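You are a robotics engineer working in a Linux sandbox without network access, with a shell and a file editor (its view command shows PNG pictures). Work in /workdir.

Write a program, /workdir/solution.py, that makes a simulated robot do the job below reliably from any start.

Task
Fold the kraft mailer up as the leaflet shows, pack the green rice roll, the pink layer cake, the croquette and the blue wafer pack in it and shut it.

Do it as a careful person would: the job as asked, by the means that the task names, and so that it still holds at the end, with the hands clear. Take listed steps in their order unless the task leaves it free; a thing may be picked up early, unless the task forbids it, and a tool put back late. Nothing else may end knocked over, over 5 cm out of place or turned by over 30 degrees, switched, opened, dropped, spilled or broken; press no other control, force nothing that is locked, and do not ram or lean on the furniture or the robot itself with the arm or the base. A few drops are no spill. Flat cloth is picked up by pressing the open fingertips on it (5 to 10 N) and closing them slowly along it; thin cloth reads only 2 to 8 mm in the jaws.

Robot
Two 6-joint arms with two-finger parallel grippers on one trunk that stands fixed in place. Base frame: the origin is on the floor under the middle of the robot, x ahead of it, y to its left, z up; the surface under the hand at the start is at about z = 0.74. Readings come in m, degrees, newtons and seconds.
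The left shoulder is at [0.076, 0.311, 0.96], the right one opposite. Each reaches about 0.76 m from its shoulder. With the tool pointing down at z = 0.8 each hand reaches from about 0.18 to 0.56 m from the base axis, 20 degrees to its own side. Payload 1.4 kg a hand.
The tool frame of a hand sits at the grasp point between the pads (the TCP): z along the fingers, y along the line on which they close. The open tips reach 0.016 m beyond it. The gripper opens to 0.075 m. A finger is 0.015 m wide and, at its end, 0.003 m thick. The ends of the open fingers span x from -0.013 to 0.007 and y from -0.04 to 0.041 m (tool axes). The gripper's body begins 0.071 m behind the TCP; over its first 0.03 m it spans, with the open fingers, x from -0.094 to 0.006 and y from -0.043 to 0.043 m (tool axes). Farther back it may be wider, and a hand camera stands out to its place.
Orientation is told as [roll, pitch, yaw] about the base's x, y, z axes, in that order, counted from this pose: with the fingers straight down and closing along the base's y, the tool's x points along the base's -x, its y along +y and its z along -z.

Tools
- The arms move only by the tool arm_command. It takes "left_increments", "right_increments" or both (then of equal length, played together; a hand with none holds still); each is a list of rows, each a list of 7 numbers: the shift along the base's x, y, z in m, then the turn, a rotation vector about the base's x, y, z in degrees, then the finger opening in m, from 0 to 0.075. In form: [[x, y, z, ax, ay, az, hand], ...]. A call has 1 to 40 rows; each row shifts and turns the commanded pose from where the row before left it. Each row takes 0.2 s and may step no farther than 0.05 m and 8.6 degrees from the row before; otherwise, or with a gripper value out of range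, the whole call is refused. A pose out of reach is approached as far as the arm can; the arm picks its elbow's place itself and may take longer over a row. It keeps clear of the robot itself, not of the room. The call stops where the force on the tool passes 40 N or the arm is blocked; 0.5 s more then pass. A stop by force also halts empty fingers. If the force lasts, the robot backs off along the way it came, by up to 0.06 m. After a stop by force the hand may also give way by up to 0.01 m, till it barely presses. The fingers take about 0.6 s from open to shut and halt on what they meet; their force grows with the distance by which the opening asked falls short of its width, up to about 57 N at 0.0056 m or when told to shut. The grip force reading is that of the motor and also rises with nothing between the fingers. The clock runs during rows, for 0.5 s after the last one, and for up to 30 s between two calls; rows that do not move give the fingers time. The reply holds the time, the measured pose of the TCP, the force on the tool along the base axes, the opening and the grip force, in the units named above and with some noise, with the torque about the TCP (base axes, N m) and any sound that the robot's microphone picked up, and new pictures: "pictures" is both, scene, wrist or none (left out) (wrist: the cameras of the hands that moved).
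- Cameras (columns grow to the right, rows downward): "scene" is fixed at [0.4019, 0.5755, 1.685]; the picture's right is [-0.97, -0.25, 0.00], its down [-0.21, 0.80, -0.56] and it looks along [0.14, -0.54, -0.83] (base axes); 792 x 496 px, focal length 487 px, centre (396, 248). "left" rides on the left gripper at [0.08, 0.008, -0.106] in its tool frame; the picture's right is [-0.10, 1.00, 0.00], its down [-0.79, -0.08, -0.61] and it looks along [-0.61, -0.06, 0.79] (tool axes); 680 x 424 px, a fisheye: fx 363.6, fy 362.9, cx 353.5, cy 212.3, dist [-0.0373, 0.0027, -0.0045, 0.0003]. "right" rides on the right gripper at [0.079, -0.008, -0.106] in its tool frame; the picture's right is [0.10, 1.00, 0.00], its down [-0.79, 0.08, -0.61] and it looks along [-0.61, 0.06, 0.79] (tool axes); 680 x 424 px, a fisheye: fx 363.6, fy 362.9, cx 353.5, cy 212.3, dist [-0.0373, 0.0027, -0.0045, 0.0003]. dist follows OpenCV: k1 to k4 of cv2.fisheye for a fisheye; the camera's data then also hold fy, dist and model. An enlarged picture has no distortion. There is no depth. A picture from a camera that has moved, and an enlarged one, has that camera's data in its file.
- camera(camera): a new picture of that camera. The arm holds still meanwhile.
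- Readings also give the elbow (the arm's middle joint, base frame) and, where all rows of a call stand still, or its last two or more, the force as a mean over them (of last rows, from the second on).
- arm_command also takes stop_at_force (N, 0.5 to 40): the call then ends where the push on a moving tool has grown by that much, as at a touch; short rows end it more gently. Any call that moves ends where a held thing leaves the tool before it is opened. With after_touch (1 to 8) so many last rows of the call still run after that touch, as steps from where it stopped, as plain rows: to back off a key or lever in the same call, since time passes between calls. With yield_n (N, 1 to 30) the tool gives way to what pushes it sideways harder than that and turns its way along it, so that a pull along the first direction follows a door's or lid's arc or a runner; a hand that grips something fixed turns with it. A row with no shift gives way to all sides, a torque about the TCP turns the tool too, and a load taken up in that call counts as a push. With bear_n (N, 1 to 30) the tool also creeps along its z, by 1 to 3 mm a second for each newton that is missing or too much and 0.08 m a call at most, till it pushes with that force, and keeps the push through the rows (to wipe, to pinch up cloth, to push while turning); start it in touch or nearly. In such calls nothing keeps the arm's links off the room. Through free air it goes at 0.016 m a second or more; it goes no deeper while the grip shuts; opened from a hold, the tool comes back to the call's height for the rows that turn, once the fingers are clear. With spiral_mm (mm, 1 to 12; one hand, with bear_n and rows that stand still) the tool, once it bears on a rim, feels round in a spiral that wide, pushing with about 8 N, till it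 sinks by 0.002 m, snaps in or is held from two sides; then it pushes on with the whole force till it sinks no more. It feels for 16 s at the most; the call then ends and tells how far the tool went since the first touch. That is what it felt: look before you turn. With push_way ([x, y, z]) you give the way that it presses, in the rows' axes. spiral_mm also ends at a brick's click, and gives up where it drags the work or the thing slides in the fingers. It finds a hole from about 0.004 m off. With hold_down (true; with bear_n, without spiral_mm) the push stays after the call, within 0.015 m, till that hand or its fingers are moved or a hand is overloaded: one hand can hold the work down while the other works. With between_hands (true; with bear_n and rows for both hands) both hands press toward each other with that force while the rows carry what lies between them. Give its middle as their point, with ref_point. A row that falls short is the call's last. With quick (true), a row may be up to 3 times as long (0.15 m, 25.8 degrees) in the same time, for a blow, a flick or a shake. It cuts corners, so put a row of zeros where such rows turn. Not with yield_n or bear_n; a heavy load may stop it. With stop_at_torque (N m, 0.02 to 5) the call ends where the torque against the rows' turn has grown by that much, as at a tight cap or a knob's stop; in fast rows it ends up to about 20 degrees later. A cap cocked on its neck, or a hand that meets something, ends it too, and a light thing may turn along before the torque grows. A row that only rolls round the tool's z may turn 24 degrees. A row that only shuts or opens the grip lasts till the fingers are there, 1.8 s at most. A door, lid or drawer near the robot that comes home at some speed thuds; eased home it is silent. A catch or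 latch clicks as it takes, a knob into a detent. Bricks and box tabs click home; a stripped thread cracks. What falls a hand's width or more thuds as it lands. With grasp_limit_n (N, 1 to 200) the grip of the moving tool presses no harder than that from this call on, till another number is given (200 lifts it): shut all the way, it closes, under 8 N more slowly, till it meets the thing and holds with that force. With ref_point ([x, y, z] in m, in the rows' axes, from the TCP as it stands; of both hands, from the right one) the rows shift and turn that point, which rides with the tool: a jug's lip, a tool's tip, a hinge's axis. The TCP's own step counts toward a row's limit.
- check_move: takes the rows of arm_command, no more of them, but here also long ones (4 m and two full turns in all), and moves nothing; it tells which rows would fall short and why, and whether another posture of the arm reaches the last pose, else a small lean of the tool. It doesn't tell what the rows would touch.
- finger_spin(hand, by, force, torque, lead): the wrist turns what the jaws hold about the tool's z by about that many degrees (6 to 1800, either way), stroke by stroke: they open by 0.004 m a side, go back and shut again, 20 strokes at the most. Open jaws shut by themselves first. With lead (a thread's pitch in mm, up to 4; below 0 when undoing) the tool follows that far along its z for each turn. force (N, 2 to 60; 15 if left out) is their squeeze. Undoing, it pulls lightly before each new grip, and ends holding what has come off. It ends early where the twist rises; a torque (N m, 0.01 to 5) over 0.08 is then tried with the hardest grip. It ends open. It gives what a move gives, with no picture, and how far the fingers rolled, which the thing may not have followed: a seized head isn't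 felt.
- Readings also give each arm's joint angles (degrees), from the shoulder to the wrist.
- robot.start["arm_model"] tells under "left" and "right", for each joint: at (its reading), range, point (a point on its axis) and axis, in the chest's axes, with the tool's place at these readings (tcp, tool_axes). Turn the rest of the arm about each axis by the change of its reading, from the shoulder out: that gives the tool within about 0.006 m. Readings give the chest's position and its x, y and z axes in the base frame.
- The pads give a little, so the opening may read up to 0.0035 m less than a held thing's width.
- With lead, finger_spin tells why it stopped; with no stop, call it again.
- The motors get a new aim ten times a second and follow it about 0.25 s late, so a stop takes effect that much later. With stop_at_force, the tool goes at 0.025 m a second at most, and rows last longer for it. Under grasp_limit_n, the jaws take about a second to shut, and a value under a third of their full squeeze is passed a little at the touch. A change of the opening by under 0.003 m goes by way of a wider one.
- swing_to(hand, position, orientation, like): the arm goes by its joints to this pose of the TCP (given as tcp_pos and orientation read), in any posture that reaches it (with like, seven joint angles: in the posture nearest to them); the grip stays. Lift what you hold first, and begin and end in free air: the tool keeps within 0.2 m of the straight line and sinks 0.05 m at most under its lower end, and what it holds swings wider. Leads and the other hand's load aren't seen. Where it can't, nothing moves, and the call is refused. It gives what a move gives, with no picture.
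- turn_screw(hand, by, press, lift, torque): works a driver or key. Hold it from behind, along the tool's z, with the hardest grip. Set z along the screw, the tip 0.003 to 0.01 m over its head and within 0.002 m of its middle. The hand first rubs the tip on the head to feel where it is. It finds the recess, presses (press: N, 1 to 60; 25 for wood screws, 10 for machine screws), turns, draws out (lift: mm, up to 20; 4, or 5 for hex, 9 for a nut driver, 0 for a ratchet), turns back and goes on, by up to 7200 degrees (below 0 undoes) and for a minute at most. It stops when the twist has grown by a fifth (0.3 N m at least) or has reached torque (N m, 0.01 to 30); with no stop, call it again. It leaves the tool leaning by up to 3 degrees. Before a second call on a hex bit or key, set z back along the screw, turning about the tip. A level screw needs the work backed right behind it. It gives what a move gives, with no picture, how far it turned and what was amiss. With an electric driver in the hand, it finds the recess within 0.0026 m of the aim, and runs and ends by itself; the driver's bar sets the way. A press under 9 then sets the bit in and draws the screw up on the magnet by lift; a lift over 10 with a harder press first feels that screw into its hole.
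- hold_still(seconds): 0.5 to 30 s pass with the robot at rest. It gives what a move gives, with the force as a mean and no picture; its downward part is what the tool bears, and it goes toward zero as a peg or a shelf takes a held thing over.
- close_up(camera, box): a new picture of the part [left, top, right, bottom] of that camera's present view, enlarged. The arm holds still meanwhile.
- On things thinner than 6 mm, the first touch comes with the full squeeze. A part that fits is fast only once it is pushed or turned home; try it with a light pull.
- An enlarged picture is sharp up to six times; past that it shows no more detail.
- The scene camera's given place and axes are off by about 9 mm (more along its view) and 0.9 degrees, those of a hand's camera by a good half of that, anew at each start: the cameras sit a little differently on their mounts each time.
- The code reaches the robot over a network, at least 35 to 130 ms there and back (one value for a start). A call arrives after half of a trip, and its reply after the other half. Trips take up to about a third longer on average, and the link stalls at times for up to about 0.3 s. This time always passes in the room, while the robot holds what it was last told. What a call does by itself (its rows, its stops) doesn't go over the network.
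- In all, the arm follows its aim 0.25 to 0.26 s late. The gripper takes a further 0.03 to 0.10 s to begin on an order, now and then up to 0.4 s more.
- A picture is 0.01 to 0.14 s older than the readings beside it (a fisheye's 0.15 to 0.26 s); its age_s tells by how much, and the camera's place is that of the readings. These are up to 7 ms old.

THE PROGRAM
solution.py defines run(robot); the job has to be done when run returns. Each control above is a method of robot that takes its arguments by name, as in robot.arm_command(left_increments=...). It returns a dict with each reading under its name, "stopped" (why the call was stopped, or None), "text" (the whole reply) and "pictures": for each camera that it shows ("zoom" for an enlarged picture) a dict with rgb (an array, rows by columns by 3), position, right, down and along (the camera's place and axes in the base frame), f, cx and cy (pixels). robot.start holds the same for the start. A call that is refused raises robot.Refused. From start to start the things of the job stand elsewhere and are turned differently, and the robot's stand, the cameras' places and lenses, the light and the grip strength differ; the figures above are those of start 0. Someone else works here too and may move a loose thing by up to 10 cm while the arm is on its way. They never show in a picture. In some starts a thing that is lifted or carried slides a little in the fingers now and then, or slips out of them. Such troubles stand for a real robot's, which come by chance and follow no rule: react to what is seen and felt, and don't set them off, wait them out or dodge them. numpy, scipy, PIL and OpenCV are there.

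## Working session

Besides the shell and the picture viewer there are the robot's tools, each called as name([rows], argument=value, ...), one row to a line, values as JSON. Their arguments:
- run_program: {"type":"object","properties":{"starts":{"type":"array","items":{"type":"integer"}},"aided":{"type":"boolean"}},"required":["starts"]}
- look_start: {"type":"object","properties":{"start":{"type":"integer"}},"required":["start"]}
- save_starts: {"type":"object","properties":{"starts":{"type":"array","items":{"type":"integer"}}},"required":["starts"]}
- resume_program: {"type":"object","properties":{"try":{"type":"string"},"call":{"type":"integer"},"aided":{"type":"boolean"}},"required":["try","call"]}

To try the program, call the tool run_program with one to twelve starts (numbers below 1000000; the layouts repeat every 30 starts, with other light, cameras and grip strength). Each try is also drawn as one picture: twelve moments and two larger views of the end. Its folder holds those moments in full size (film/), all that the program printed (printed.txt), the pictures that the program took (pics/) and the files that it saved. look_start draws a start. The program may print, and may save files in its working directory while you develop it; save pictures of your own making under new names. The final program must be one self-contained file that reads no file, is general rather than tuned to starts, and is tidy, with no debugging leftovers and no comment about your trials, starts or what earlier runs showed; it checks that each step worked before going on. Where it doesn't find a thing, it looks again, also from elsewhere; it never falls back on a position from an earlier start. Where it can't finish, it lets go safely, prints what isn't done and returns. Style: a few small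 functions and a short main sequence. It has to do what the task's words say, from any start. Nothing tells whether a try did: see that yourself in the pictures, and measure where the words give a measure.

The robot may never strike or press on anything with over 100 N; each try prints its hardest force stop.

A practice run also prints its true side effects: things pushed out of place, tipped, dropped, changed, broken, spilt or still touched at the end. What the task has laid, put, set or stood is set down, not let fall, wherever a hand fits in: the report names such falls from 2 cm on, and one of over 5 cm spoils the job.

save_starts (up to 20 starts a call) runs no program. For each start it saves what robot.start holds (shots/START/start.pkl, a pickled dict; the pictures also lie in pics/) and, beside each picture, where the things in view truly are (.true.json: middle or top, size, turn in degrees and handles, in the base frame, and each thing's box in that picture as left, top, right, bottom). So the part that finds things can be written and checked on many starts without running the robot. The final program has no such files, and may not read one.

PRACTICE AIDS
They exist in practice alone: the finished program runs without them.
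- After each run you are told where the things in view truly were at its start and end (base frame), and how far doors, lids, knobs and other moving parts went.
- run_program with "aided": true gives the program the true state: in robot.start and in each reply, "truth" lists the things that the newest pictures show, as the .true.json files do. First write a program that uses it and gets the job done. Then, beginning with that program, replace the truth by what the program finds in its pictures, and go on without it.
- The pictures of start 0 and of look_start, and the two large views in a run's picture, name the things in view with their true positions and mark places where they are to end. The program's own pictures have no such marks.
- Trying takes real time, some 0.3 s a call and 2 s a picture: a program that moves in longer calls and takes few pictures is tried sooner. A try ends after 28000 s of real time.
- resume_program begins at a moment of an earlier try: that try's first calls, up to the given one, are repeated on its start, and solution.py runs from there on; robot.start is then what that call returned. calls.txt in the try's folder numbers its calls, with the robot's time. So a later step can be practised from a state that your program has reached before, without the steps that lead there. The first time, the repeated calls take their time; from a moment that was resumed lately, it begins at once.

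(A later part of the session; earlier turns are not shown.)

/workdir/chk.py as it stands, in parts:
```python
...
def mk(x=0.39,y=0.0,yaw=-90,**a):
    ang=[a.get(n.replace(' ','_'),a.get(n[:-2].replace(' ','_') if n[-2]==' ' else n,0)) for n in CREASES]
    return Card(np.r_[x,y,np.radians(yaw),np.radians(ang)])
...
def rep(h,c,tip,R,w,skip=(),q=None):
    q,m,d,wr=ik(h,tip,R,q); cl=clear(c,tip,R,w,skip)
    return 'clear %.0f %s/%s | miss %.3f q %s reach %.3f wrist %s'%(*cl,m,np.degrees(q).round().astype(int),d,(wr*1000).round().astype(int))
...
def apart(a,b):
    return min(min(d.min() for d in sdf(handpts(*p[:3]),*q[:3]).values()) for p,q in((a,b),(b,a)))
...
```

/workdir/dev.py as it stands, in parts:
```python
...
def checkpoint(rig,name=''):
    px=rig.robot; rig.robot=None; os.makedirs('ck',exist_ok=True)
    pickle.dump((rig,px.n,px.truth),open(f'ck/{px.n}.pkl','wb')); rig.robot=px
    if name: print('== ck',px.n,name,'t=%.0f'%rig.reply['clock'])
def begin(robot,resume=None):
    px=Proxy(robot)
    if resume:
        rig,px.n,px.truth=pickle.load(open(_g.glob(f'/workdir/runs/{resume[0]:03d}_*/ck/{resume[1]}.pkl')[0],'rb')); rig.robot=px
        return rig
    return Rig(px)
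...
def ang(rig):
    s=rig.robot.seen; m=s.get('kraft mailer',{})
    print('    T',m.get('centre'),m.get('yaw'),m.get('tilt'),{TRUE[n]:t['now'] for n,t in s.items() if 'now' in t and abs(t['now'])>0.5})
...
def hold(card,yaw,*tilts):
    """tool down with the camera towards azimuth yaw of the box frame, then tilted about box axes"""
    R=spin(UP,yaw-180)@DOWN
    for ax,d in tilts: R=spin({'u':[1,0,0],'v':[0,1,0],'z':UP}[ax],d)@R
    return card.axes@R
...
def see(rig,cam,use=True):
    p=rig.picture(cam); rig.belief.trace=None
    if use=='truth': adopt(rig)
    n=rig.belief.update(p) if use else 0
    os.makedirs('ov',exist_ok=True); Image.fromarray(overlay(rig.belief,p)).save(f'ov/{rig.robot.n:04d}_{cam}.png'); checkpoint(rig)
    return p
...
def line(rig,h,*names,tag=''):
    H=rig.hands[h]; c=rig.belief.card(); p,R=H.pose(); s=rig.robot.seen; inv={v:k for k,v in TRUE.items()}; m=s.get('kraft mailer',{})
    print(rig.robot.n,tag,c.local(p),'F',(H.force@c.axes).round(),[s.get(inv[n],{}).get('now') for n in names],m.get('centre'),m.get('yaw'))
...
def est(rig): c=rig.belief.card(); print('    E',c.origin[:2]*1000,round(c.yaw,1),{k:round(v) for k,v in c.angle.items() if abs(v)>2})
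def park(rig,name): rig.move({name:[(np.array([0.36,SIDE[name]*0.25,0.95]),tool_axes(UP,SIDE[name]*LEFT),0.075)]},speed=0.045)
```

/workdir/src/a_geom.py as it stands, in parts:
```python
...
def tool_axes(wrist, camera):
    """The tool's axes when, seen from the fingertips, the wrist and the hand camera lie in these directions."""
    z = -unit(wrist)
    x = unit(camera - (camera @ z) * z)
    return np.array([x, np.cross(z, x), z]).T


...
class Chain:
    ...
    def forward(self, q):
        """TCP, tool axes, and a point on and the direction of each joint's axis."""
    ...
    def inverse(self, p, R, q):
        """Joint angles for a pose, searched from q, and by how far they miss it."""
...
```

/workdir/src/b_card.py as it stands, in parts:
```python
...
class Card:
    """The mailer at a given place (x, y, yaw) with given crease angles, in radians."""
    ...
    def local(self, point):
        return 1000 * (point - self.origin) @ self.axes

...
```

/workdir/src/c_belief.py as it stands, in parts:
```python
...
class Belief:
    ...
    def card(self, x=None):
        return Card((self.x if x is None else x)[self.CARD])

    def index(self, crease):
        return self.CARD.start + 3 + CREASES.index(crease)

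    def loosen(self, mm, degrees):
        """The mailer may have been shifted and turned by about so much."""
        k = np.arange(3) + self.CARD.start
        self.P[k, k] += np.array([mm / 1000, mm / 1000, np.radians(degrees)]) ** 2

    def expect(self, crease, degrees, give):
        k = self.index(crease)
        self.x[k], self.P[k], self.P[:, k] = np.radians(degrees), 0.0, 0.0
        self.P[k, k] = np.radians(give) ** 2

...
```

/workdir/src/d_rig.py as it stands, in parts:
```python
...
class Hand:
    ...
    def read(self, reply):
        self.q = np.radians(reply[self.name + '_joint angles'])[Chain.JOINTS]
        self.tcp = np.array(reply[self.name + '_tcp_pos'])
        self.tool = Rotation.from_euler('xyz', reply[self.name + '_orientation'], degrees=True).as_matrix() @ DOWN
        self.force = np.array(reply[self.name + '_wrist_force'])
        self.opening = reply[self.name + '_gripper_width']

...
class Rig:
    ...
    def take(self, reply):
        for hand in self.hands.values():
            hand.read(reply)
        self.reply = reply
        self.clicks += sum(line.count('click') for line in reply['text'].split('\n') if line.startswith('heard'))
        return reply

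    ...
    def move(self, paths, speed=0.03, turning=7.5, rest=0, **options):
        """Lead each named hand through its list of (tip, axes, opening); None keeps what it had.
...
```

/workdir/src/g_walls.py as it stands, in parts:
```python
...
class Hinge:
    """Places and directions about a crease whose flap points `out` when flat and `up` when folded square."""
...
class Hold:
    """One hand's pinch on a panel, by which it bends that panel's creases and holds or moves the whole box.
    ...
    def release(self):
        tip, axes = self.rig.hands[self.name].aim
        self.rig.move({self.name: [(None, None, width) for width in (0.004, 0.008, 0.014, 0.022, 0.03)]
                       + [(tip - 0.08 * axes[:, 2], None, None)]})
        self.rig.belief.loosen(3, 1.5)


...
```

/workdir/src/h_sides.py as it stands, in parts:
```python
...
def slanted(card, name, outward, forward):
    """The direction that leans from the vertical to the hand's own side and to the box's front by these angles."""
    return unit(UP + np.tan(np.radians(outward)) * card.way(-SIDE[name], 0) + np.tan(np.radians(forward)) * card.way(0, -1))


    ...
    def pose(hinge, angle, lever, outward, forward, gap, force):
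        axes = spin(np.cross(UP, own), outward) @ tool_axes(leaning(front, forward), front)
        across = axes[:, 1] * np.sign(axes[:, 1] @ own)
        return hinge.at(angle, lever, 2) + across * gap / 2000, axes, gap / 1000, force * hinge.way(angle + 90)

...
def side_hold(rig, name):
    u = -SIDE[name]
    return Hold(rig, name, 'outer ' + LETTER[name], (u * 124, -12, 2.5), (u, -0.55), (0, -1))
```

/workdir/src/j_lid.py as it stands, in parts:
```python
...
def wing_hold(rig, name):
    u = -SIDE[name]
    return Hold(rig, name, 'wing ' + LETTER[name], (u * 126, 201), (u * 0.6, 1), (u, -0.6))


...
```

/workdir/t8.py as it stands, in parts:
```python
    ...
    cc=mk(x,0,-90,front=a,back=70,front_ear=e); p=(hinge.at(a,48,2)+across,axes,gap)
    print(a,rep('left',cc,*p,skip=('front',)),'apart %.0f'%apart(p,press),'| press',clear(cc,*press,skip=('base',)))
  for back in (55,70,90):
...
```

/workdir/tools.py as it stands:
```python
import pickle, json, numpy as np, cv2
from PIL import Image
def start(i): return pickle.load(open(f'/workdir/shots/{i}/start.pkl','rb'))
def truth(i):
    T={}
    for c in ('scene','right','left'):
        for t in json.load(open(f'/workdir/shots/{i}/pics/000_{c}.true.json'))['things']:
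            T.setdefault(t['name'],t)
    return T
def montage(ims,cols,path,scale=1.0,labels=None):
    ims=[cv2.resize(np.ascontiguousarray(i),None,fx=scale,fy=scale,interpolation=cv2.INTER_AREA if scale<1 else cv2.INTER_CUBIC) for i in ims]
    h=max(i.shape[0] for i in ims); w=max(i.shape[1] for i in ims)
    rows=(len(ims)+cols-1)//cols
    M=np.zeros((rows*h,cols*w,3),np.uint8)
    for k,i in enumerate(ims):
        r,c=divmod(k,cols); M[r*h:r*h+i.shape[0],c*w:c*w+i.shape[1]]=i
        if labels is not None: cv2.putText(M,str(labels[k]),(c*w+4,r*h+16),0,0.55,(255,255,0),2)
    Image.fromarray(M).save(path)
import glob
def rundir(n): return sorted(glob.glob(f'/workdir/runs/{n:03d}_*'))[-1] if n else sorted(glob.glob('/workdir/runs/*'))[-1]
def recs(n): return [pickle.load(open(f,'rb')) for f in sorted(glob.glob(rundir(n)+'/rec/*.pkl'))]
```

resume_program(try="060_start15", call=167, aided=true)

```text
start 15: the program ran to its end; ended at 317 s after 19 calls; force stops 0; side effects: none; picture: runs/061_start15/film.png
truly, at the start (base frame, m): kraft mailer middle [0.432, 0.083, 0.741], turned -72.0 degrees; green rice roll middle [0.443, 0.393, 0.754], turned -84.0 degrees; kraft mailer inside top [0.436, 0.085, 0.742], turned -72.0 degrees; pink layer cake middle [0.523, 0.396, 0.754], turned -93.0 degrees; croquette middle [0.41, -0.343, 0.754], turned 159.0 degrees; blue wafer pack middle [0.385, -0.419, 0.753], turned 168.0 degrees; kraft mailer left outer wall middle [0.394, 0.2, 0.741], turned to -0.0 degrees (shut 90.0, open 0.0); kraft mailer left front ear middle [0.313, 0.166, 0.741], turned to -0.0 degrees (shut 90.0, open 0.0); kraft mailer left wall top middle [0.384, 0.232, 0.741], turned to 0.0 degrees (shut 90.0, open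 0.0); kraft mailer left inner wall middle [0.374, 0.263, 0.741], turned to 0.0 degrees (shut 90.0, open 0.0); kraft mailer right front ear middle [0.384, -0.053, 0.741], turned to -0.0 degrees (shut 90.0, open 0.0); kraft mailer front wall middle [0.348, 0.056, 0.741], turned to 0.0 degrees (shut 90.0, open 0.0); kraft mailer left back ear middle [0.48, 0.22, 0.741], turned to 0.0 degrees (shut 90.0, open 0.0); kraft mailer back wall middle [0.517, 0.111, 0.741], turned to -0.0 degrees (shut 90.0, open 0.0); kraft mailer right wall top middle [0.48, -0.065, 0.741], turned to 0.0 degrees (shut 90.0, open 0.0); kraft mailer right inner wall middle [0.49, -0.096, 0.741], turned to 0.0 degrees (shut 90.0, open 0.0)
truly, at the end (base frame, m): kraft mailer middle [0.449, -0.008, 0.741], turned -90.0 degrees; green rice roll middle [0.443, 0.393, 0.754], turned -84.0 degrees; kraft mailer inside top [0.453, -0.008, 0.742], turned -90.0 degrees; pink layer cake middle [0.523, 0.396, 0.754], turned -93.0 degrees; croquette middle [0.41, -0.343, 0.754], turned 159.0 degrees; blue wafer pack middle [0.385, -0.419, 0.753], turned 168.0 degrees; kraft mailer right lid wing middle [0.474, -0.105, 0.853], turned to 52.0 degrees (shut 90.0, open 0.0); kraft mailer left lid wing middle [0.472, 0.089, 0.853], turned to 56.2 degrees (shut 90.0, open 0.0); kraft mailer right wall top middle [0.45, -0.097, 0.803], turned to 89.0 degrees (shut 90.0, open 0.0); kraft mailer left wall top middle [0.449, 0.082, 0.803], turned to 86.7 degrees (shut 90.0, open 0.0); kraft mailer right outer wall middle [0.45, -0.1, 0.772], turned to 89.6 degrees (shut 90.0, open 0.0); kraft mailer right inner wall middle [0.45, -0.095, 0.773], turned to 90.6 degrees (shut 90.0, open 0.0); snack tray middle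 [0.398, -0.381, 0.745], turned 162.0 degrees; kraft mailer left outer wall middle [0.449, 0.084, 0.772], turned to 89.6 degrees (shut 90.0, open 0.0); kraft mailer right back ear middle [0.483, -0.097, 0.771], turned to 89.5 degrees (shut 90.0, open 0.0); kraft mailer left inner wall middle [0.449, 0.079, 0.773], turned to 92.6 degrees (shut 90.0, open 0.0)
truly, parts that move: kraft mailer left outer wall turns from 90 (shut) to 0 (open) degrees: -0 at the start, -0 to 90.3 on the way, 89.6 at the end; kraft mailer left front ear turns from 90 (shut) to 0 (open) degrees: -0 at the start, -0 to 89.8 on the way, 89.5 at the end; kraft mailer left wall top turns from 90 (shut) to 0 (open) degrees: 0 at the start, 0 to 88.6 on the way, 86.7 at the end; kraft mailer left inner wall turns from 90 (shut) to 0 (open) degrees: 0 at the start, 0 to 107.7 on the way, 92.6 at the end; kraft mailer right front ear turns from 90 (shut) to 0 (open) degrees: -0 at the start, -0 to 89.9 on the way, 89.5 at the end; kraft mailer front wall turns from 90 (shut) to 0 (open) degrees: 0 at the start, 0 to 90.9 on the way, 90.3 at the end; kraft mailer left back ear turns from 90 (shut) to 0 (open) degrees: 0 at the start, 0 to 89.8 on the way, 89.5 at the end; kraft mailer back wall turns from 90 (shut) to 0 (open) degrees: -0 at the start, -0 to 88.3 on the way, 88.3 at the end
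    E [444.9  -3.4] -89.6 {'front': 91, 'back': 89, 'front ear L': 86, 'back ear L': 90, 'outer L': 90, 'top L': 90, 'inner L': 90, 'front ear R': 86, 'back ear R': 91, 'outer R': 91, 'top R': 90, 'inner R': 90}
173 pinched [125.4  59.4 140.9] F [ 1. -3. -0.] [0.3, 0.7, 0.5, 0.2, None, None] [0.448, -0.006, 0.741] -89.0
175 turned [ 80.8  20.6 145.5] F [ 3. -1.  1.] [0.6, 0.7, 92.9, 95.8, None, None] [0.449, -0.007, 0.742] -88.0
177 lowered [ 82.2 -27.4  90.9] F [ 1. -1.  5.] [47.7, None, 93.5, 93.2, None, None] [0.451, -0.007, 0.742] -90.0
179 opened [ 82.5 -30.8  86.1] F [ 1. -0.  0.] [None, None, 56.2, 52.0, None, 90.3] [0.449, -0.008, 0.741] -90.0
181 off [157.3 -68.3 176.7] F [-3.  0.  1.] [19.6, 0.7, 56.2, 52.0, None, None] [0.449, -0.008, 0.741] -90.0
    T [0.449, -0.008, 0.741] -90.0 0 {'wing R': 52.0, 'wing L': 56.2, 'top R': 89.0, 'top L': 86.7, 'outer R': 89.6, 'inner R': 90.6, 'outer L': 89.6, 'back ear R': 89.5, 'inner L': 92.6}
    E [446.2  -5.2] -89.9 {'front': 91, 'back': 89, 'lid': 46, 'front ear L': 85, 'back ear L': 90, 'outer L': 90, 'top L': 90, 'inner L': 90, 'wing L': 94, 'front ear R': 86, 'back ear R': 91, 'outer R': 91, 'top R': 90, 'inner R': 90, 'wing R': 94}
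== ck 186 wings in t=316
```

```bash
cd /workdir; python3 - <<'E'
from tools import *
ims=[np.array(Image.open(f'runs/061_start15/ov/{n:04d}_scene.png'))[20:340,250:600] for n in (173,175,177,179,181,186)]
montage(ims,3,'tmp/v.png',1.5,(173,175,177,179,181,186))
E
```

```text
(no output)
```

View /workdir/tmp/v.png

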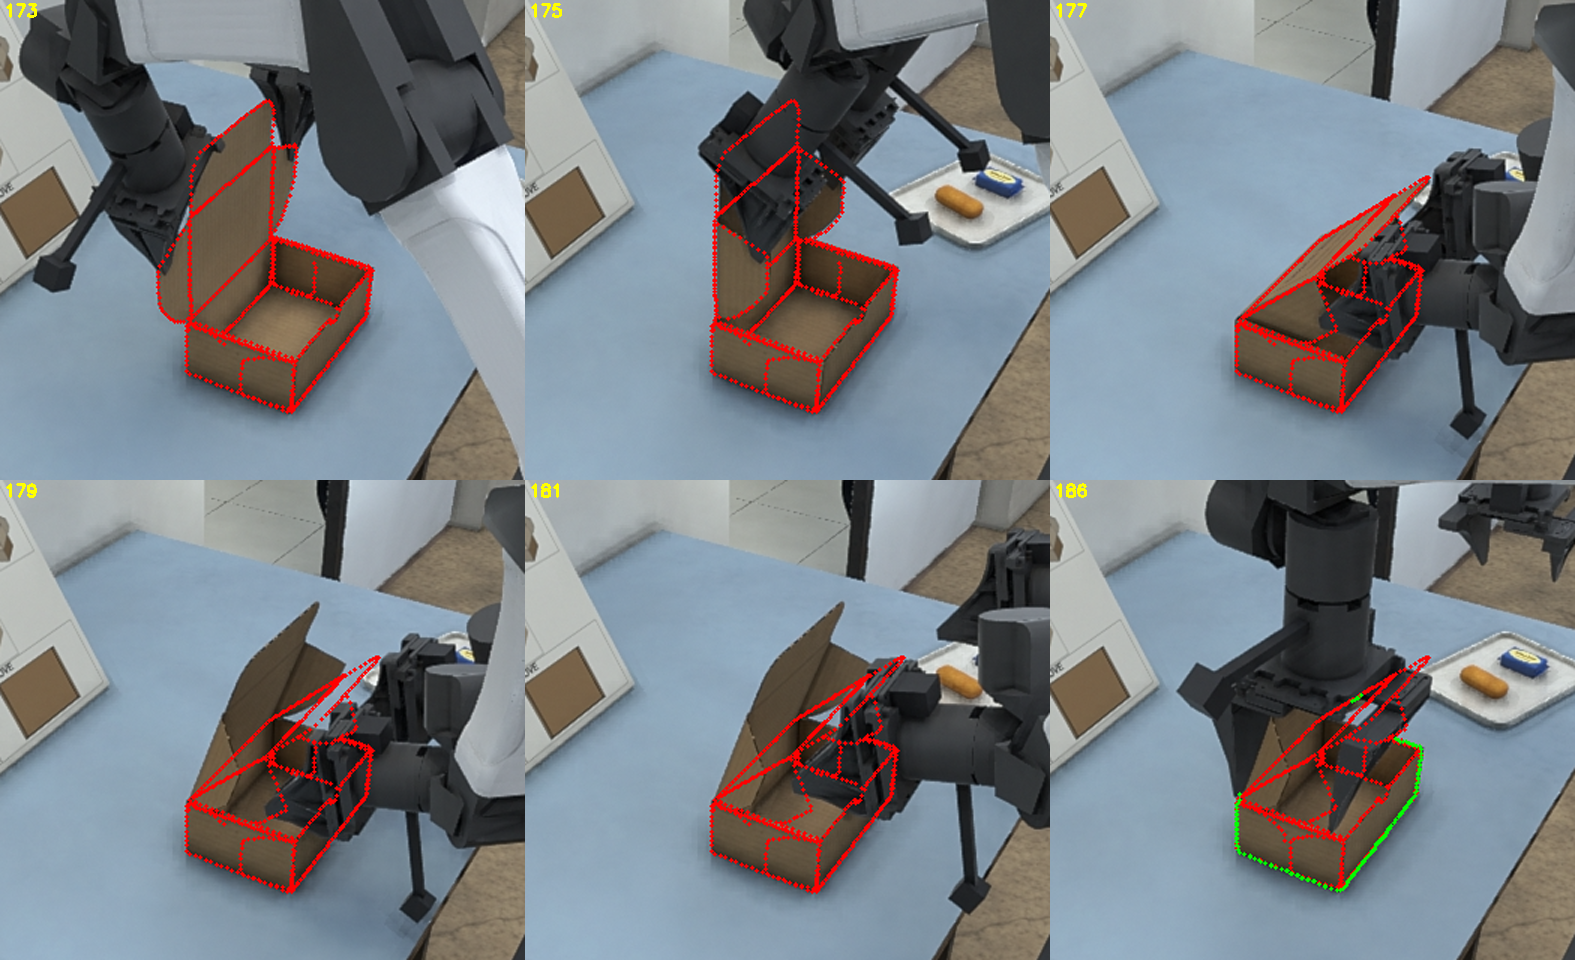

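```bash
cd /workdir; cat > solution.py <<'E'
import sys
sys.path.insert(0,'/workdir')
from dev import *
def run(robot):
    rig=begin(robot,(61,177)); b=rig.belief
    def show(t,h='right',cam='scene'): see(rig,cam,False); line(rig,h,'lid','tuck','wing L','wing R','back','front',tag=t)
    W={n:wing_hold(rig,n) for n in HANDS}; card=b.card()
    def off(n):
        w=W[n]
        rig.move({n:[(None,None,x) for x in (0.004,0.008,0.014,0.02)]})
        p=w.pose(card,40)[0]
        rig.move({n:[(p,None,0.02),(p+card.way(-SIDE[n],0)*0.07+UP*0.05,None,None)]})
    off('right'); show('R off')
    hinge=Hinge(card.on('lid',30,120),UP,card.way(0,-1))
    axes=tool_axes(slanted(card,'right',30,0),card.way(1,0))
    rig.move({'right':[(card.at(150,0,170),axes,0.0),(hinge.at(46,60,30),None,None)]},speed=0.04)
    rig.move({'right':[(hinge.at(46,60,3),None,None)]},speed=0.008); show('R on lid')
    off('left'); show('L off')
    rig.move({'right':[(hinge.at(a,60,3),None,None,2*hinge.way(a+90)) for a in (52,58,64)]},speed=0.008); show('R 64')
    checkpoint(rig,'lid at 64')
    rig.move({'right':[(hinge.at(a,60,3),None,None) for a in (58,52,46,40,30)]},speed=0.008); show('R back')
    see(rig,'right',False); ang(rig)
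E
```

```text
(no output)
```

resume_program(try="061_start15", call=177, aided=true)

```text
start 15: the program ran to its end; ended at 321 s after 14 calls; force stops 0; side effects: none; picture: runs/062_start15/film.png
truly, at the start (base frame, m): kraft mailer middle [0.432, 0.083, 0.741], turned -72.0 degrees; green rice roll middle [0.443, 0.393, 0.754], turned -84.0 degrees; kraft mailer inside top [0.436, 0.085, 0.742], turned -72.0 degrees; pink layer cake middle [0.523, 0.396, 0.754], turned -93.0 degrees; croquette middle [0.41, -0.343, 0.754], turned 159.0 degrees; blue wafer pack middle [0.385, -0.419, 0.753], turned 168.0 degrees; kraft mailer left outer wall middle [0.394, 0.2, 0.741], turned to -0.0 degrees (shut 90.0, open 0.0); kraft mailer left front ear middle [0.313, 0.166, 0.741], turned to -0.0 degrees (shut 90.0, open 0.0); kraft mailer left wall top middle [0.384, 0.232, 0.741], turned to 0.0 degrees (shut 90.0, open 0.0); kraft mailer left inner wall middle [0.374, 0.263, 0.741], turned to 0.0 degrees (shut 90.0, open 0.0); kraft mailer right front ear middle [0.384, -0.053, 0.741], turned to -0.0 degrees (shut 90.0, open 0.0); kraft mailer front wall middle [0.348, 0.056, 0.741], turned to 0.0 degrees (shut 90.0, open 0.0); kraft mailer left back ear middle [0.48, 0.22, 0.741], turned to 0.0 degrees (shut 90.0, open 0.0); kraft mailer back wall middle [0.517, 0.111, 0.741], turned to -0.0 degrees (shut 90.0, open 0.0); kraft mailer right wall top middle [0.48, -0.065, 0.741], turned to 0.0 degrees (shut 90.0, open 0.0); kraft mailer right inner wall middle [0.49, -0.096, 0.741], turned to 0.0 degrees (shut 90.0, open 0.0)
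truly, at the end (base frame, m): kraft mailer middle [0.411, -0.009, 0.741], turned -97.0 degrees; green rice roll middle [0.443, 0.393, 0.754], turned -84.0 degrees; kraft mailer inside top [0.415, -0.01, 0.742], turned -97.0 degrees; pink layer cake middle [0.523, 0.396, 0.754], turned -93.0 degrees; croquette middle [0.41, -0.343, 0.754], turned 159.0 degrees; blue wafer pack middle [0.385, -0.419, 0.753], turned 168.0 degrees; kraft mailer lid middle [0.448, -0.013, 0.855], turned to 24.8 degrees (shut 90.0, open 0.0); kraft mailer right lid wing middle [0.416, -0.098, 0.848], turned to 80.7 degrees (shut 90.0, open 0.0); kraft mailer tuck flap middle [0.415, -0.01, 0.933], turned to 0.6 degrees (shut 90.0, open 0.0); kraft mailer back wall middle [0.469, -0.016, 0.772], turned to 88.3 degrees (shut 90.0, open 0.0); kraft mailer left lid wing middle [0.437, 0.076, 0.848], turned to 81.2 degrees (shut 90.0, open 0.0); kraft mailer right wall top middle [0.401, -0.098, 0.803], turned to 88.8 degrees (shut 90.0, open 0.0); kraft mailer left wall top middle [0.421, 0.08, 0.803], turned to 86.8 degrees (shut 90.0, open 0.0); kraft mailer right back ear middle [0.434, -0.102, 0.771], turned to 89.5 degrees (shut 90.0, open 0.0); kraft mailer right inner wall middle [0.401, -0.095, 0.773], turned to 90.6 degrees (shut 90.0, open 0.0); kraft mailer right outer wall middle [0.4, -0.101, 0.772], turned to 89.5 degrees (shut 90.0, open 0.0)
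truly, parts that move: kraft mailer left outer wall turns from 90 (shut) to 0 (open) degrees: -0 at the start, -0 to 89.6 on the way, 89.6 at the end; kraft mailer left front ear turns from 90 (shut) to 0 (open) degrees: -0 at the start, -0 to -0 on the way, -0 at the end; kraft mailer left wall top turns from 90 (shut) to 0 (open) degrees: 0 at the start, 0 to 87.5 on the way, 86.8 at the end; kraft mailer left inner wall turns from 90 (shut) to 0 (open) degrees: 0 at the start, 0 to 92.7 on the way, 92.5 at the end; kraft mailer right front ear turns from 90 (shut) to 0 (open) degrees: -0 at the start, -0 to -0 on the way, -0 at the end; kraft mailer front wall turns from 90 (shut) to 0 (open) degrees: 0 at the start, 0 to 90.3 on the way, 90.3 at the end; kraft mailer left back ear turns from 90 (shut) to 0 (open) degrees: 0 at the start, 0 to 0 on the way, 0 at the end; kraft mailer back wall turns from 90 (shut) to 0 (open) degrees: -0 at the start, -0 to 88.3 on the way, 88.3 at the end
180 R off [147.7 -68.6 147.2] F [-4.  2. -4.] [47.5, 0.7, 92.7, 87.9, 88.3, 90.3] [0.452, -0.007, 0.742] -89.0
183 R on lid [ 27.6  19.9 107.6] F [-3.  8.  2.] [47.5, 0.7, 92.7, 87.9, 88.3, 90.3] [0.452, -0.007, 0.742] -89.0
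186 L off [ 27.4  19.8 107.1] F [-2.  3. -0.] [40.4, 0.7, 87.4, 87.4, 88.3, 90.3] [0.443, -0.011, 0.741] -90.0
188 R 64 [28.2  3.2 87.8] F [-2.  4.  2.] [38.1, 0.6, 86.9, 87.0, 88.3, None] [0.412, -0.009, 0.741] -96.0
== ck 188 lid at 64 t=319
190 R back [ 28.6  31.  115.6] F [  4. -10.  -2.] [24.8, 0.6, 81.2, 80.7, 88.3, None] [0.411, -0.009, 0.741] -97.0
    T [0.411, -0.009, 0.741] -97.0 0 {'lid': 24.8, 'wing R': 80.7, 'tuck': 0.6, 'back': 88.3, 'wing L': 81.2, 'top R': 88.8, 'top L': 86.8, 'back ear R': 89.5, 'inner R': 90.6, 'outer R': 89.5}
```

```bash
cd /workdir; cat > src/j_lid.py <<'E'


# ---------------------------------------------------------------- the lid

def follow(rig, angles, poses, speed=0.02):
    """Take creases to new angles, with each hand posed by a function of the card."""
    belief = rig.belief
    end = belief.x.copy()
    end[[belief.index(crease) for crease in angles]] = np.radians(list(angles.values()))
    count = 2 + int(np.abs(end - belief.x).max() / np.radians(10))
    cards = [Card(state) for state in np.linspace(belief.x[belief.CARD], end[belief.CARD], count)[1:]]
    rig.move({name: [pose(card) for card in cards] for name, pose in poses.items()}, speed=speed, turning=6)
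    for crease, angle in angles.items():
        belief.expect(crease, angle, 4)
    belief.loosen(3, 1.5)


def lid_hold(rig):
    return Hold(rig, 'right', 'lid', (53, 200, 0.8), (1.43, 1), (-1, 1.43))


def wing_hinge(card):
    lid = card.R[NAMES.index('lid')]
    return Hinge(card.on('lid', 83.3, 200), lid[:, 0], lid[:, 2])


def wing_path(card, hold):
    """The open hand's way round the right wing: one finger folds it flat, the other backs the lid."""
    hinge, axes = wing_hinge(card), hold.pose(card)[1]
    stations = ((-20, 95, 20), (-20, 34, 20), (0, 32, 20), (30, 32, 32), (60, 32, 43), (90, 32, 45), (110, 32, 38),
                (130, 32, 27), (150, 31, 16), (170, 30, 6))
    return [(hinge.at(angle, lever, 2) - hinge.up * gap / 2000, axes, gap / 1000,
             np.interp(angle, [0, 90, 150], [0, 3, 0]) * hinge.way(angle + 90)) for angle, lever, gap in stations]


def fingertip(panel, point, axes, force):
    """A pose function for shut fingertips that push on the outer face of a panel."""
    k = NAMES.index(panel)
    return lambda card: (card.on(panel, *point), axes, 0.0, force * card.R[k][:, 2])
E
cat > t9.py <<'E'
from chk import *
BOX=dict(front=90,back=88,front_ear=90,back_ear=90,outer=90,top=90,inner=90)
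for x in (0.445,):
    c=mk(x=x,**BOX); h=lid_hold(None); sh=side_hold(None,'left'); Lp=(*sh.pose(c),0.006)
    print('L side',rep('left',c,*Lp,skip=('outer L','top L','inner L','front ear L','back ear L')))
    for p,w in zip(wing_path(c,h),(0,0,0,30,60,90,110,130,150,170)):
        c=mk(x=x,wing_R=w,**BOX); print(' fold',w,rep('right',c,*p[:3],skip=('wing R',)),'apart %.0f'%apart(p,Lp),c.local(p[0]).round())
    c=mk(x=x,**BOX)
    A=tool_axes(slanted(c,'left',55,0),c.way(-1,0)); B=tool_axes(slanted(c,'left',25,28),c.way(-1,0)); C=tool_axes(slanted(c,'left',20,5),c.way(-1,0))
    for wl,l,t,f in ((0,0,0,0),(50,0,0,0),(100,0,0,0),(100,40,0,0),(88,40,0,1),(88,40,60,1),(88,40,120,1),(88,70,120,1),(88,70,100,2)):
        c=mk(x=x,wing_R=172,wing_L=wl,lid=l,tuck=t,**BOX); Rp=(*h.pose(c),0.0032)
        pn=('wing L','tuck','lid')[f]
        Lp=[fingertip('wing L',(-121,192,-4),A,0),fingertip('tuck',(-20,266,-4),B,0),fingertip('lid',(-10,195,-3),C,0)][f](c)
        print(wl,l,t,'R',rep('right',c,*Rp,skip=('wing R','lid')),'apart %.0f'%apart(Rp,Lp))
        print('       L',rep('left',c,*Lp[:3]),c.local(Lp[0]).round())
E
python3 t9.py
```

```text
L side clear 17 lid/finger | miss 0.000 q [ 33  32 111  12 105  30] reach 0.341 wrist [414  70 970]
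 fold 0 clear 90 lid/finger | miss 0.000 q [-5 66 48 76 36 81] reach 0.493 wrist [ 593 -350  943] apart 220 [172. 107. 141.]
 fold 0 clear 29 lid/finger | miss 0.000 q [ 1 55 68 56 35 92] reach 0.459 wrist [ 573 -288  950] apart 159 [115.  86. 142.]
 fold 0 clear 28 lid/finger | miss 0.000 q [ 1 52 74 54 35 92] reach 0.447 wrist [ 562 -289  951] apart 158 [115.  75. 142.]
 fold 30 clear 29 lid/finger | miss 0.000 q [ 2 50 78 51 35 93] reach 0.437 wrist [ 552 -285  951] apart 153 [112.  65. 143.]
 fold 60 clear 21 lid/finger | miss 0.000 q [ 3 48 82 48 35 95] reach 0.428 wrist [ 544 -273  953] apart 141 [101.  58. 143.]
 fold 90 clear 13 lid/finger | miss 0.000 q [ 5 47 85 43 35 99] reach 0.421 wrist [ 540 -256  955] apart 125 [ 85.  53. 143.]
 fold 110 clear 7 lid/finger | miss 0.000 q [  7  46  86  41  35 102] reach 0.417 wrist [ 537 -244  957] apart 114 [ 74.  51. 143.]
 fold 130 clear 1 lid/finger | miss 0.000 q [  8  46  87  39  35 104] reach 0.415 wrist [ 537 -233  958] apart 104 [ 64.  51. 143.]
 fold 150 clear -1 lid/finger | miss 0.000 q [  9  46  86  38  36 105] reach 0.418 wrist [ 539 -226  959] apart 98 [ 57.  54. 143.]
 fold 170 clear -1 lid/finger | miss 0.000 q [  9  47  84  38  36 106] reach 0.423 wrist [ 544 -223  959] apart 96 [ 54.  59. 143.]
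0 0 0 R clear 6 tuck/finger | miss 0.000 q [  9  48  83  39  36 106] reach 0.426 wrist [ 548 -221  959] apart 147
       L clear -3 wing L/finger | miss 0.000 q [  7  43  76  51  36 -78] reach 0.441 wrist [ 550  240 1022] [-121.   67.  135.]
50 0 0 R clear 6 tuck/finger | miss 0.000 q [  9  48  83  39  36 106] reach 0.426 wrist [ 548 -221  959] apart 139
       L clear -0 wing L/finger | miss 0.000 q [  9  36  88  44  36 -75] reach 0.411 wrist [ 520  229 1025] [-111.   36.  136.]
100 0 0 R clear 6 tuck/finger | miss 0.000 q [  9  48  83  39  36 106] reach 0.426 wrist [ 548 -221  959] apart 115
       L clear -0 wing L/finger | miss 0.000 q [ 13  33  93  36  37 -68] reach 0.399 wrist [ 507  196 1029] [-81.  25. 136.]
100 40 0 R clear 6 tuck/finger | miss 0.000 q [ 12  34 127 -29  43 103] reach 0.285 wrist [ 439 -222  949] apart 108
       L clear -1 lid/finger | miss 0.000 q [ 14  30 109  22  38 -66] reach 0.349 wrist [467 195 990] [-81. -14.  96.]
88 40 0 R clear 6 tuck/finger | miss 0.000 q [ 12  34 127 -29  43 103] reach 0.285 wrist [ 439 -222  949] apart 36
       L clear 1 tuck/finger | miss 0.000 q [ 43  14 106  25  91 -53] reach 0.358 wrist [ 355   27 1107] [-20. -27. 180.]
88 40 60 R clear 6 tuck/finger | miss 0.000 q [ 12  34 127 -29  43 103] reach 0.285 wrist [ 439 -222  949] apart 26
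       L clear 1 tuck/finger | miss 0.000 q [ 45  14 113  18  92 -52] reach 0.335 wrist [ 339   26 1078] [-20. -42. 152.]
88 40 120 R clear -0 tuck/finger | miss 0.000 q [ 12  34 127 -29  43 103] reach 0.285 wrist [ 439 -222  949] apart 32
       L clear 1 tuck/finger | miss 0.000 q [ 43  19 113  12  91 -53] reach 0.334 wrist [ 356   27 1050] [-20. -26. 124.]
88 70 120 R clear -0 tuck/finger | miss 0.000 q [ 13  50 139 -82  47  97] reach 0.239 wrist [ 378 -225  895] apart 38
       L clear 0 tuck/finger | miss 0.000 q [ 45  23 122   0  92 -52] reach 0.304 wrist [336  26 999] [-20. -45.  73.]
88 70 100 R clear 4 tuck/finger | miss 0.000 q [ 13  50 139 -82  47  97] reach 0.239 wrist [ 378 -225  895] apart 36
       L clear 1 lid/finger | miss 0.000 q [ 37  40  81  43  77 -52] reach 0.430 wrist [ 451    8 1030] [-10.  -8.  94.]
```

```bash
cd /workdir; sed -i 's/(53, 200, 0.8), (1.43, 1), (-1, 1.43)/(53, 196, 0.8), (1.43, 1), (-1, 1.43)/; s/card.on(.lid., 83.3, 200)/card.on("lid", 83.3, 196)/; s/((-20, 95, 20), (-20, 34, 20)/((-15, 75, 20), (-20, 34, 20)/' src/j_lid.py; sed -i "s/\"lid\"/'lid'/" src/j_lid.py
cat > solution.py <<'E'
import sys
sys.path.insert(0,'/workdir')
from dev import *
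def run(robot):
    rig=begin(robot,(60,167)); b=rig.belief
    def show(t,h='right',cam='scene'): see(rig,cam,False); line(rig,h,'lid','tuck','wing L','wing R','back','front',tag=t)
    side=side_hold(rig,'left'); side.take(); see(rig,'right'); card=b.card()
    h=lid_hold(rig); path=wing_path(card,h)
    rig.move({'right':[(path[0][0]+card.way(1,0)*0.02+UP*0.03-card.way(0,1)*0.04,*path[0][1:3]),path[0]]},speed=0.045); show('before')
    rig.move({'right':path[1:5]},speed=0.015); show('60')
    rig.move({'right':path[5:8]},speed=0.015); show('130')
    rig.move({'right':path[8:]},speed=0.015); rig.move({'right':[(*h.pose(card),0.0)]},rest=3); show('flat')
    b.expect('wing R',172,1)
    side.release(); park(rig,'left'); see(rig,'left'); est(rig); card=b.card(); checkpoint(rig,'R holds lid')
    A=tool_axes(slanted(card,'left',55,0),card.way(-1,0))
    keep=lambda c:(*h.pose(c),0.0)
    wing=fingertip('wing L',(-121,192,-5),A,2)
    rig.move({'left':[(card.on('wing L',-175,200,-12),A,0.0),(card.on('wing L',-121,192,-12),A,0.0)]},speed=0.04)
    follow(rig,{'wing L':102},{'left':wing}); show('wing L','left')
    follow(rig,{'lid':45},{'left':wing,'right':keep}); show('45','left')
    card=b.card()
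    rig.move({'left':[(card.on('wing L',-121,192,-20),None,None),(card.on('wing L',-121,192,-60)+UP*0.05,None,None)]}); b.expect('wing L',88,1); show('L off','left')
    checkpoint(rig,'wing in')
E
```

```text
(no output)
```

resume_program(try="060_start15", call=167, aided=true)

```text
start 15: the program ran to its end; ended at 328 s after 23 calls; force stops 0; side effects: order box front is still touched; picture: runs/063_start15/film.png
truly, at the start (base frame, m): kraft mailer middle [0.432, 0.083, 0.741], turned -72.0 degrees; green rice roll middle [0.443, 0.393, 0.754], turned -84.0 degrees; kraft mailer inside top [0.436, 0.085, 0.742], turned -72.0 degrees; pink layer cake middle [0.523, 0.396, 0.754], turned -93.0 degrees; croquette middle [0.41, -0.343, 0.754], turned 159.0 degrees; blue wafer pack middle [0.385, -0.419, 0.753], turned 168.0 degrees; kraft mailer left outer wall middle [0.394, 0.2, 0.741], turned to -0.0 degrees (shut 90.0, open 0.0); kraft mailer left front ear middle [0.313, 0.166, 0.741], turned to -0.0 degrees (shut 90.0, open 0.0); kraft mailer left wall top middle [0.384, 0.232, 0.741], turned to 0.0 degrees (shut 90.0, open 0.0); kraft mailer left inner wall middle [0.374, 0.263, 0.741], turned to 0.0 degrees (shut 90.0, open 0.0); kraft mailer right front ear middle [0.384, -0.053, 0.741], turned to -0.0 degrees (shut 90.0, open 0.0); kraft mailer front wall middle [0.348, 0.056, 0.741], turned to 0.0 degrees (shut 90.0, open 0.0); kraft mailer left back ear middle [0.48, 0.22, 0.741], turned to 0.0 degrees (shut 90.0, open 0.0); kraft mailer back wall middle [0.517, 0.111, 0.741], turned to -0.0 degrees (shut 90.0, open 0.0); kraft mailer right wall top middle [0.48, -0.065, 0.741], turned to 0.0 degrees (shut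 90.0, open 0.0); kraft mailer right inner wall middle [0.49, -0.096, 0.741], turned to 0.0 degrees (shut 90.0, open 0.0)
truly, at the end (base frame, m): kraft mailer middle [0.416, -0.03, 0.741], turned -61.0 degrees; green rice roll middle [0.443, 0.393, 0.754], turned -84.0 degrees; kraft mailer inside top [0.419, -0.028, 0.742], turned -61.0 degrees; pink layer cake middle [0.523, 0.396, 0.754], turned -93.0 degrees; croquette middle [0.41, -0.343, 0.754], turned 159.0 degrees; blue wafer pack middle [0.385, -0.419, 0.753], turned 168.0 degrees; kraft mailer right wall top middle [0.459, -0.108, 0.803], turned to 88.8 degrees (shut 90.0, open 0.0); kraft mailer right inner wall middle [0.457, -0.106, 0.773], turned to 90.6 degrees (shut 90.0, open 0.0); kraft mailer right outer wall middle [0.46, -0.11, 0.772], turned to 89.6 degrees (shut 90.0, open 0.0); kraft mailer left lid wing middle [0.417, 0.093, 0.861], turned to 1.5 degrees (shut 90.0, open 0.0); kraft mailer right front ear middle [0.431, -0.123, 0.77], turned to 89.5 degrees (shut 90.0, open 0.0); kraft mailer right back ear middle [0.488, -0.092, 0.771], turned to 89.5 degrees (shut 90.0, open 0.0); kraft mailer right lid wing middle [0.519, -0.095, 0.861], turned to 0.7 degrees (shut 90.0, open 0.0); kraft mailer front wall middle [0.365, -0.057, 0.772], turned to 91.2 degrees (shut 90.0, open 0.0); kraft mailer back wall middle [0.468, -0.001, 0.772], turned to 88.4 degrees (shut 90.0, open 0.0); kraft mailer lid middle [0.469, -0.001, 0.86], turned to 1.3 degrees (shut 90.0, open 0.0)
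truly, parts that move: kraft mailer left outer wall turns from 90 (shut) to 0 (open) degrees: -0 at the start, -0 to 90.2 on the way, 89.6 at the end; kraft mailer left front ear turns from 90 (shut) to 0 (open) degrees: -0 at the start, -0 to -0 on the way, -0 at the end; kraft mailer left wall top turns from 90 (shut) to 0 (open) degrees: 0 at the start, 0 to 87.5 on the way, 86.8 at the end; kraft mailer left inner wall turns from 90 (shut) to 0 (open) degrees: 0 at the start, 0 to 93.3 on the way, 93.2 at the end; kraft mailer right front ear turns from 90 (shut) to 0 (open) degrees: -0 at the start, -0 to 89.5 on the way, 89.5 at the end; kraft mailer front wall turns from 90 (shut) to 0 (open) degrees: 0 at the start, 0 to 91.2 on the way, 91.2 at the end; kraft mailer left back ear turns from 90 (shut) to 0 (open) degrees: 0 at the start, 0 to 0 on the way, 0 at the end; kraft mailer back wall turns from 90 (shut) to 0 (open) degrees: -0 at the start, -0 to 88.4 on the way, 88.4 at the end
173 before [182.2 -15.1  99.7] F [-0. -3.  1.] [None, None, 0.4, 0.7, 88.2, 90.3] [0.448, -0.009, 0.741] -90.0
175 60 [131.1 -37.6  85. ] F [-0.  7. -2.] [None, None, 0.4, 0.7, None, 90.3] [0.448, -0.009, 0.741] -90.0
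177 130 [101.9 -25.4  78.2] F [ 1.  3. -1.] [None, None, 0.4, 0.7, None, 90.3] [0.448, -0.009, 0.741] -90.0
180 flat [93.  -9.7 77.5] F [ 0. -2.  1.] [None, None, 0.4, 0.7, None, 90.3] [0.448, -0.009, 0.741] -90.0
    E [441.2  -7.2] -90.5 {'front': 91, 'back': 89, 'front ear L': 85, 'back ear L': 90, 'outer L': 90, 'top L': 90, 'inner L': 90, 'front ear R': 86, 'back ear R': 91, 'outer R': 91, 'top R': 90, 'inner R': 90, 'wing R': 172}
== ck 183 R holds lid t=317
186 wing L [-72.5  20.  138.1] F [-1.  2. -0.] [1.8, 0.7, 1.5, 0.7, None, 90.3] [0.422, -0.029, 0.741] -76.0
188 45 [-73.1 -12.8  94.9] F [-2. -5.  3.] [7.0, None, 1.3, 0.7, None, None] [0.416, -0.03, 0.741] -61.0
190 L off [-132.4  -25.6  131. ] F [ 1.  3. -0.] [1.3, None, 1.5, 0.7, 88.4, 91.2] [0.416, -0.03, 0.741] -61.0
== ck 190 wing in t=328
```

```bash
cd /workdir; cat >> src/d_rig.py <<'E'

    def travel(self, goals):
        """Go straight through free air to a (tip, axes, opening) each, turning the way that the joints allow."""
        paths = {}
        for name, (tip, R, opening) in goals.items():
            hand = self.hands[name]
            q = hand.chain.inverse(tip - TIP * R[:, 2], R, hand.chain.zero)[0]
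            count = 1 + int(np.abs(q - hand.aim_q).max() / np.radians(60))
            paths[name] = [(hand.aim[0] + s * (tip - hand.aim[0]), hand.chain.forward(hand.aim_q + s * (q - hand.aim_q))[1],
                            opening) for s in np.arange(1, count) / count] + [(tip, R, opening)]
        return self.move(paths, speed=0.045)
E
sed -i "s/^def park(rig,name): .*/def park(rig,name): rig.travel({name:(np.array([0.36,SIDE[name]*0.25,0.95]),tool_axes(UP,SIDE[name]*LEFT),0.075)})/" dev.py
python3 - <<'E'
s=open('/workdir/solution.py').read()
s=s.replace("rig.move({'right':[(path[0][0]+card.way(1,0)*0.02+UP*0.03-card.way(0,1)*0.04,*path[0][1:3]),path[0]]},speed=0.045)","rig.travel({'right':(path[0][0]+card.way(1,0)*0.02+UP*0.03-card.way(0,1)*0.04,*path[0][1:3])}); rig.move({'right':path[:1]})")
open('/workdir/solution.py','w').write(s)
E
```

```text
(no output)
```

resume_program(try="060_start15", call=167, aided=true)

```text
start 15: the program ran to its end; ended at 328 s after 24 calls; force stops 0; side effects: order box right dust is still touched; picture: runs/064_start15/film.png
truly, at the start (base frame, m): kraft mailer middle [0.432, 0.083, 0.741], turned -72.0 degrees; green rice roll middle [0.443, 0.393, 0.754], turned -84.0 degrees; kraft mailer inside top [0.436, 0.085, 0.742], turned -72.0 degrees; pink layer cake middle [0.523, 0.396, 0.754], turned -93.0 degrees; croquette middle [0.41, -0.343, 0.754], turned 159.0 degrees; blue wafer pack middle [0.385, -0.419, 0.753], turned 168.0 degrees; kraft mailer left outer wall middle [0.394, 0.2, 0.741], turned to -0.0 degrees (shut 90.0, open 0.0); kraft mailer left front ear middle [0.313, 0.166, 0.741], turned to -0.0 degrees (shut 90.0, open 0.0); kraft mailer left wall top middle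 [0.384, 0.232, 0.741], turned to 0.0 degrees (shut 90.0, open 0.0); kraft mailer left inner wall middle [0.374, 0.263, 0.741], turned to 0.0 degrees (shut 90.0, open 0.0); kraft mailer right front ear middle [0.384, -0.053, 0.741], turned to -0.0 degrees (shut 90.0, open 0.0); kraft mailer front wall middle [0.348, 0.056, 0.741], turned to 0.0 degrees (shut 90.0, open 0.0); kraft mailer left back ear middle [0.48, 0.22, 0.741], turned to 0.0 degrees (shut 90.0, open 0.0); kraft mailer back wall middle [0.517, 0.111, 0.741], turned to -0.0 degrees (shut 90.0, open 0.0); kraft mailer right wall top middle [0.48, -0.065, 0.741], turned to 0.0 degrees (shut 90.0, open 0.0); kraft mailer right inner wall middle [0.49, -0.096, 0.741], turned to 0.0 degrees (shut 90.0, open 0.0)
truly, at the end (base frame, m): kraft mailer middle [0.361, 0.007, 0.741], turned -78.0 degrees; green rice roll middle [0.443, 0.393, 0.754], turned -84.0 degrees; kraft mailer inside top [0.365, 0.007, 0.742], turned -78.0 degrees; pink layer cake middle [0.523, 0.396, 0.754], turned -93.0 degrees; croquette middle [0.41, -0.343, 0.754], turned 159.0 degrees; blue wafer pack middle [0.385, -0.419, 0.753], turned 168.0 degrees; kraft mailer right lid wing middle [0.403, -0.094, 0.846], turned to 11.8 degrees (shut 90.0, open 0.0); kraft mailer left lid wing middle [0.361, 0.115, 0.85], turned to 0.9 degrees (shut 90.0, open 0.0); kraft mailer right wall top middle [0.381, -0.081, 0.803], turned to 88.9 degrees (shut 90.0, open 0.0); kraft mailer lid middle [0.385, 0.011, 0.848], turned to 38.6 degrees (shut 90.0, open 0.0); kraft mailer right inner wall middle [0.38, -0.079, 0.773], turned to 90.5 degrees (shut 90.0, open 0.0); kraft mailer right outer wall middle [0.381, -0.084, 0.772], turned to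 89.6 degrees (shut 90.0, open 0.0); kraft mailer left wall top middle [0.342, 0.094, 0.804], turned to 86.7 degrees (shut 90.0, open 0.0); kraft mailer right front ear middle [0.349, -0.088, 0.77], turned to 89.5 degrees (shut 90.0, open 0.0); kraft mailer back wall middle [0.419, 0.019, 0.772], turned to 89.2 degrees (shut 90.0, open 0.0); kraft mailer left back ear middle [0.374, 0.101, 0.772], turned to 89.5 degrees (shut 90.0, open 0.0)
truly, parts that move: kraft mailer left outer wall turns from 90 (shut) to 0 (open) degrees: -0 at the start, -0 to 90.4 on the way, 89.6 at the end; kraft mailer left front ear turns from 90 (shut) to 0 (open) degrees: -0 at the start, -0 to -0 on the way, -0 at the end; kraft mailer left wall top turns from 90 (shut) to 0 (open) degrees: 0 at the start, 0 to 87.5 on the way, 86.7 at the end; kraft mailer left inner wall turns from 90 (shut) to 0 (open) degrees: 0 at the start, 0 to 93.2 on the way, 93 at the end; kraft mailer right front ear turns from 90 (shut) to 0 (open) degrees: -0 at the start, -0 to 89.5 on the way, 89.5 at the end; kraft mailer front wall turns from 90 (shut) to 0 (open) degrees: 0 at the start, 0 to 90.3 on the way, 90.3 at the end; kraft mailer left back ear turns from 90 (shut) to 0 (open) degrees: 0 at the start, 0 to 89.5 on the way, 89.5 at the end; kraft mailer back wall turns from 90 (shut) to 0 (open) degrees: -0 at the start, -0 to 89.2 on the way, 89.2 at the end
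174 before [154.4  91.6 137.5] F [-2. -8.  1.] [0.2, None, 0.4, 0.7, 88.2, 90.3] [0.449, -0.009, 0.741] -89.0
  ! 175  the left forearm leant on something, up to 6 N
176 60 [103.3  59.9 139.5] F [ 3.  8. -1.] [13.8, None, 0.3, 15.0, 88.4, 90.3] [0.448, -0.009, 0.741] -90.0
  ! 177  the left forearm leant on something, up to 10 N
178 130 [ 70.2  57.1 141.9] F [ 3.  5. -0.] [13.9, -1.1, -0.3, 14.3, 88.4, 90.3] [0.447, -0.008, 0.741] -91.0
  ! 179  the left forearm leant on something, up to 6 N
181 flat [ 54.1  61.4 139. ] F [ 1. -1.  1.] [7.6, 1.2, -0.3, 11.5, 88.4, 90.3] [0.447, -0.008, 0.741] -91.0
    E [433.   -5.3] -95.6 {'front': 91, 'back': 89, 'front ear L': 85, 'back ear L': 90, 'outer L': 90, 'top L': 90, 'inner L': 90, 'front ear R': 86, 'back ear R': 91, 'outer R': 91, 'top R': 90, 'inner R': 90, 'wing R': 172}
== ck 184 R holds lid t=317
187 wing L [-72.1  19.3 139. ] F [-1.  2. -1.] [1.8, 1.2, 1.5, 3.2, 88.4, None] [0.41, -0.021, 0.741] -82.0
189 45 [-72.1 -22.1  91.8] F [ 1. -6. -0.] [38.4, None, 0.9, 11.9, 89.2, None] [0.362, 0.007, 0.741] -78.0
191 L off [-131.9  -28.6  131.2] F [ 1. -0. -1.] [38.6, 1.1, 0.9, 11.8, 89.2, None] [0.361, 0.007, 0.741] -78.0
== ck 191 wing in t=328
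```

```bash
cd /workdir; python3 - <<'E'
from tools import *
import glob
fs=sorted(glob.glob('runs/064_start15/ov/*scene.png'))[:6]
ims=[np.array(Image.open(f))[0:340,250:620] for f in fs]
montage(ims,3,'tmp/v.png',1.45,[f[-14:-10] for f in fs])
E
```

```text
(no output)
```

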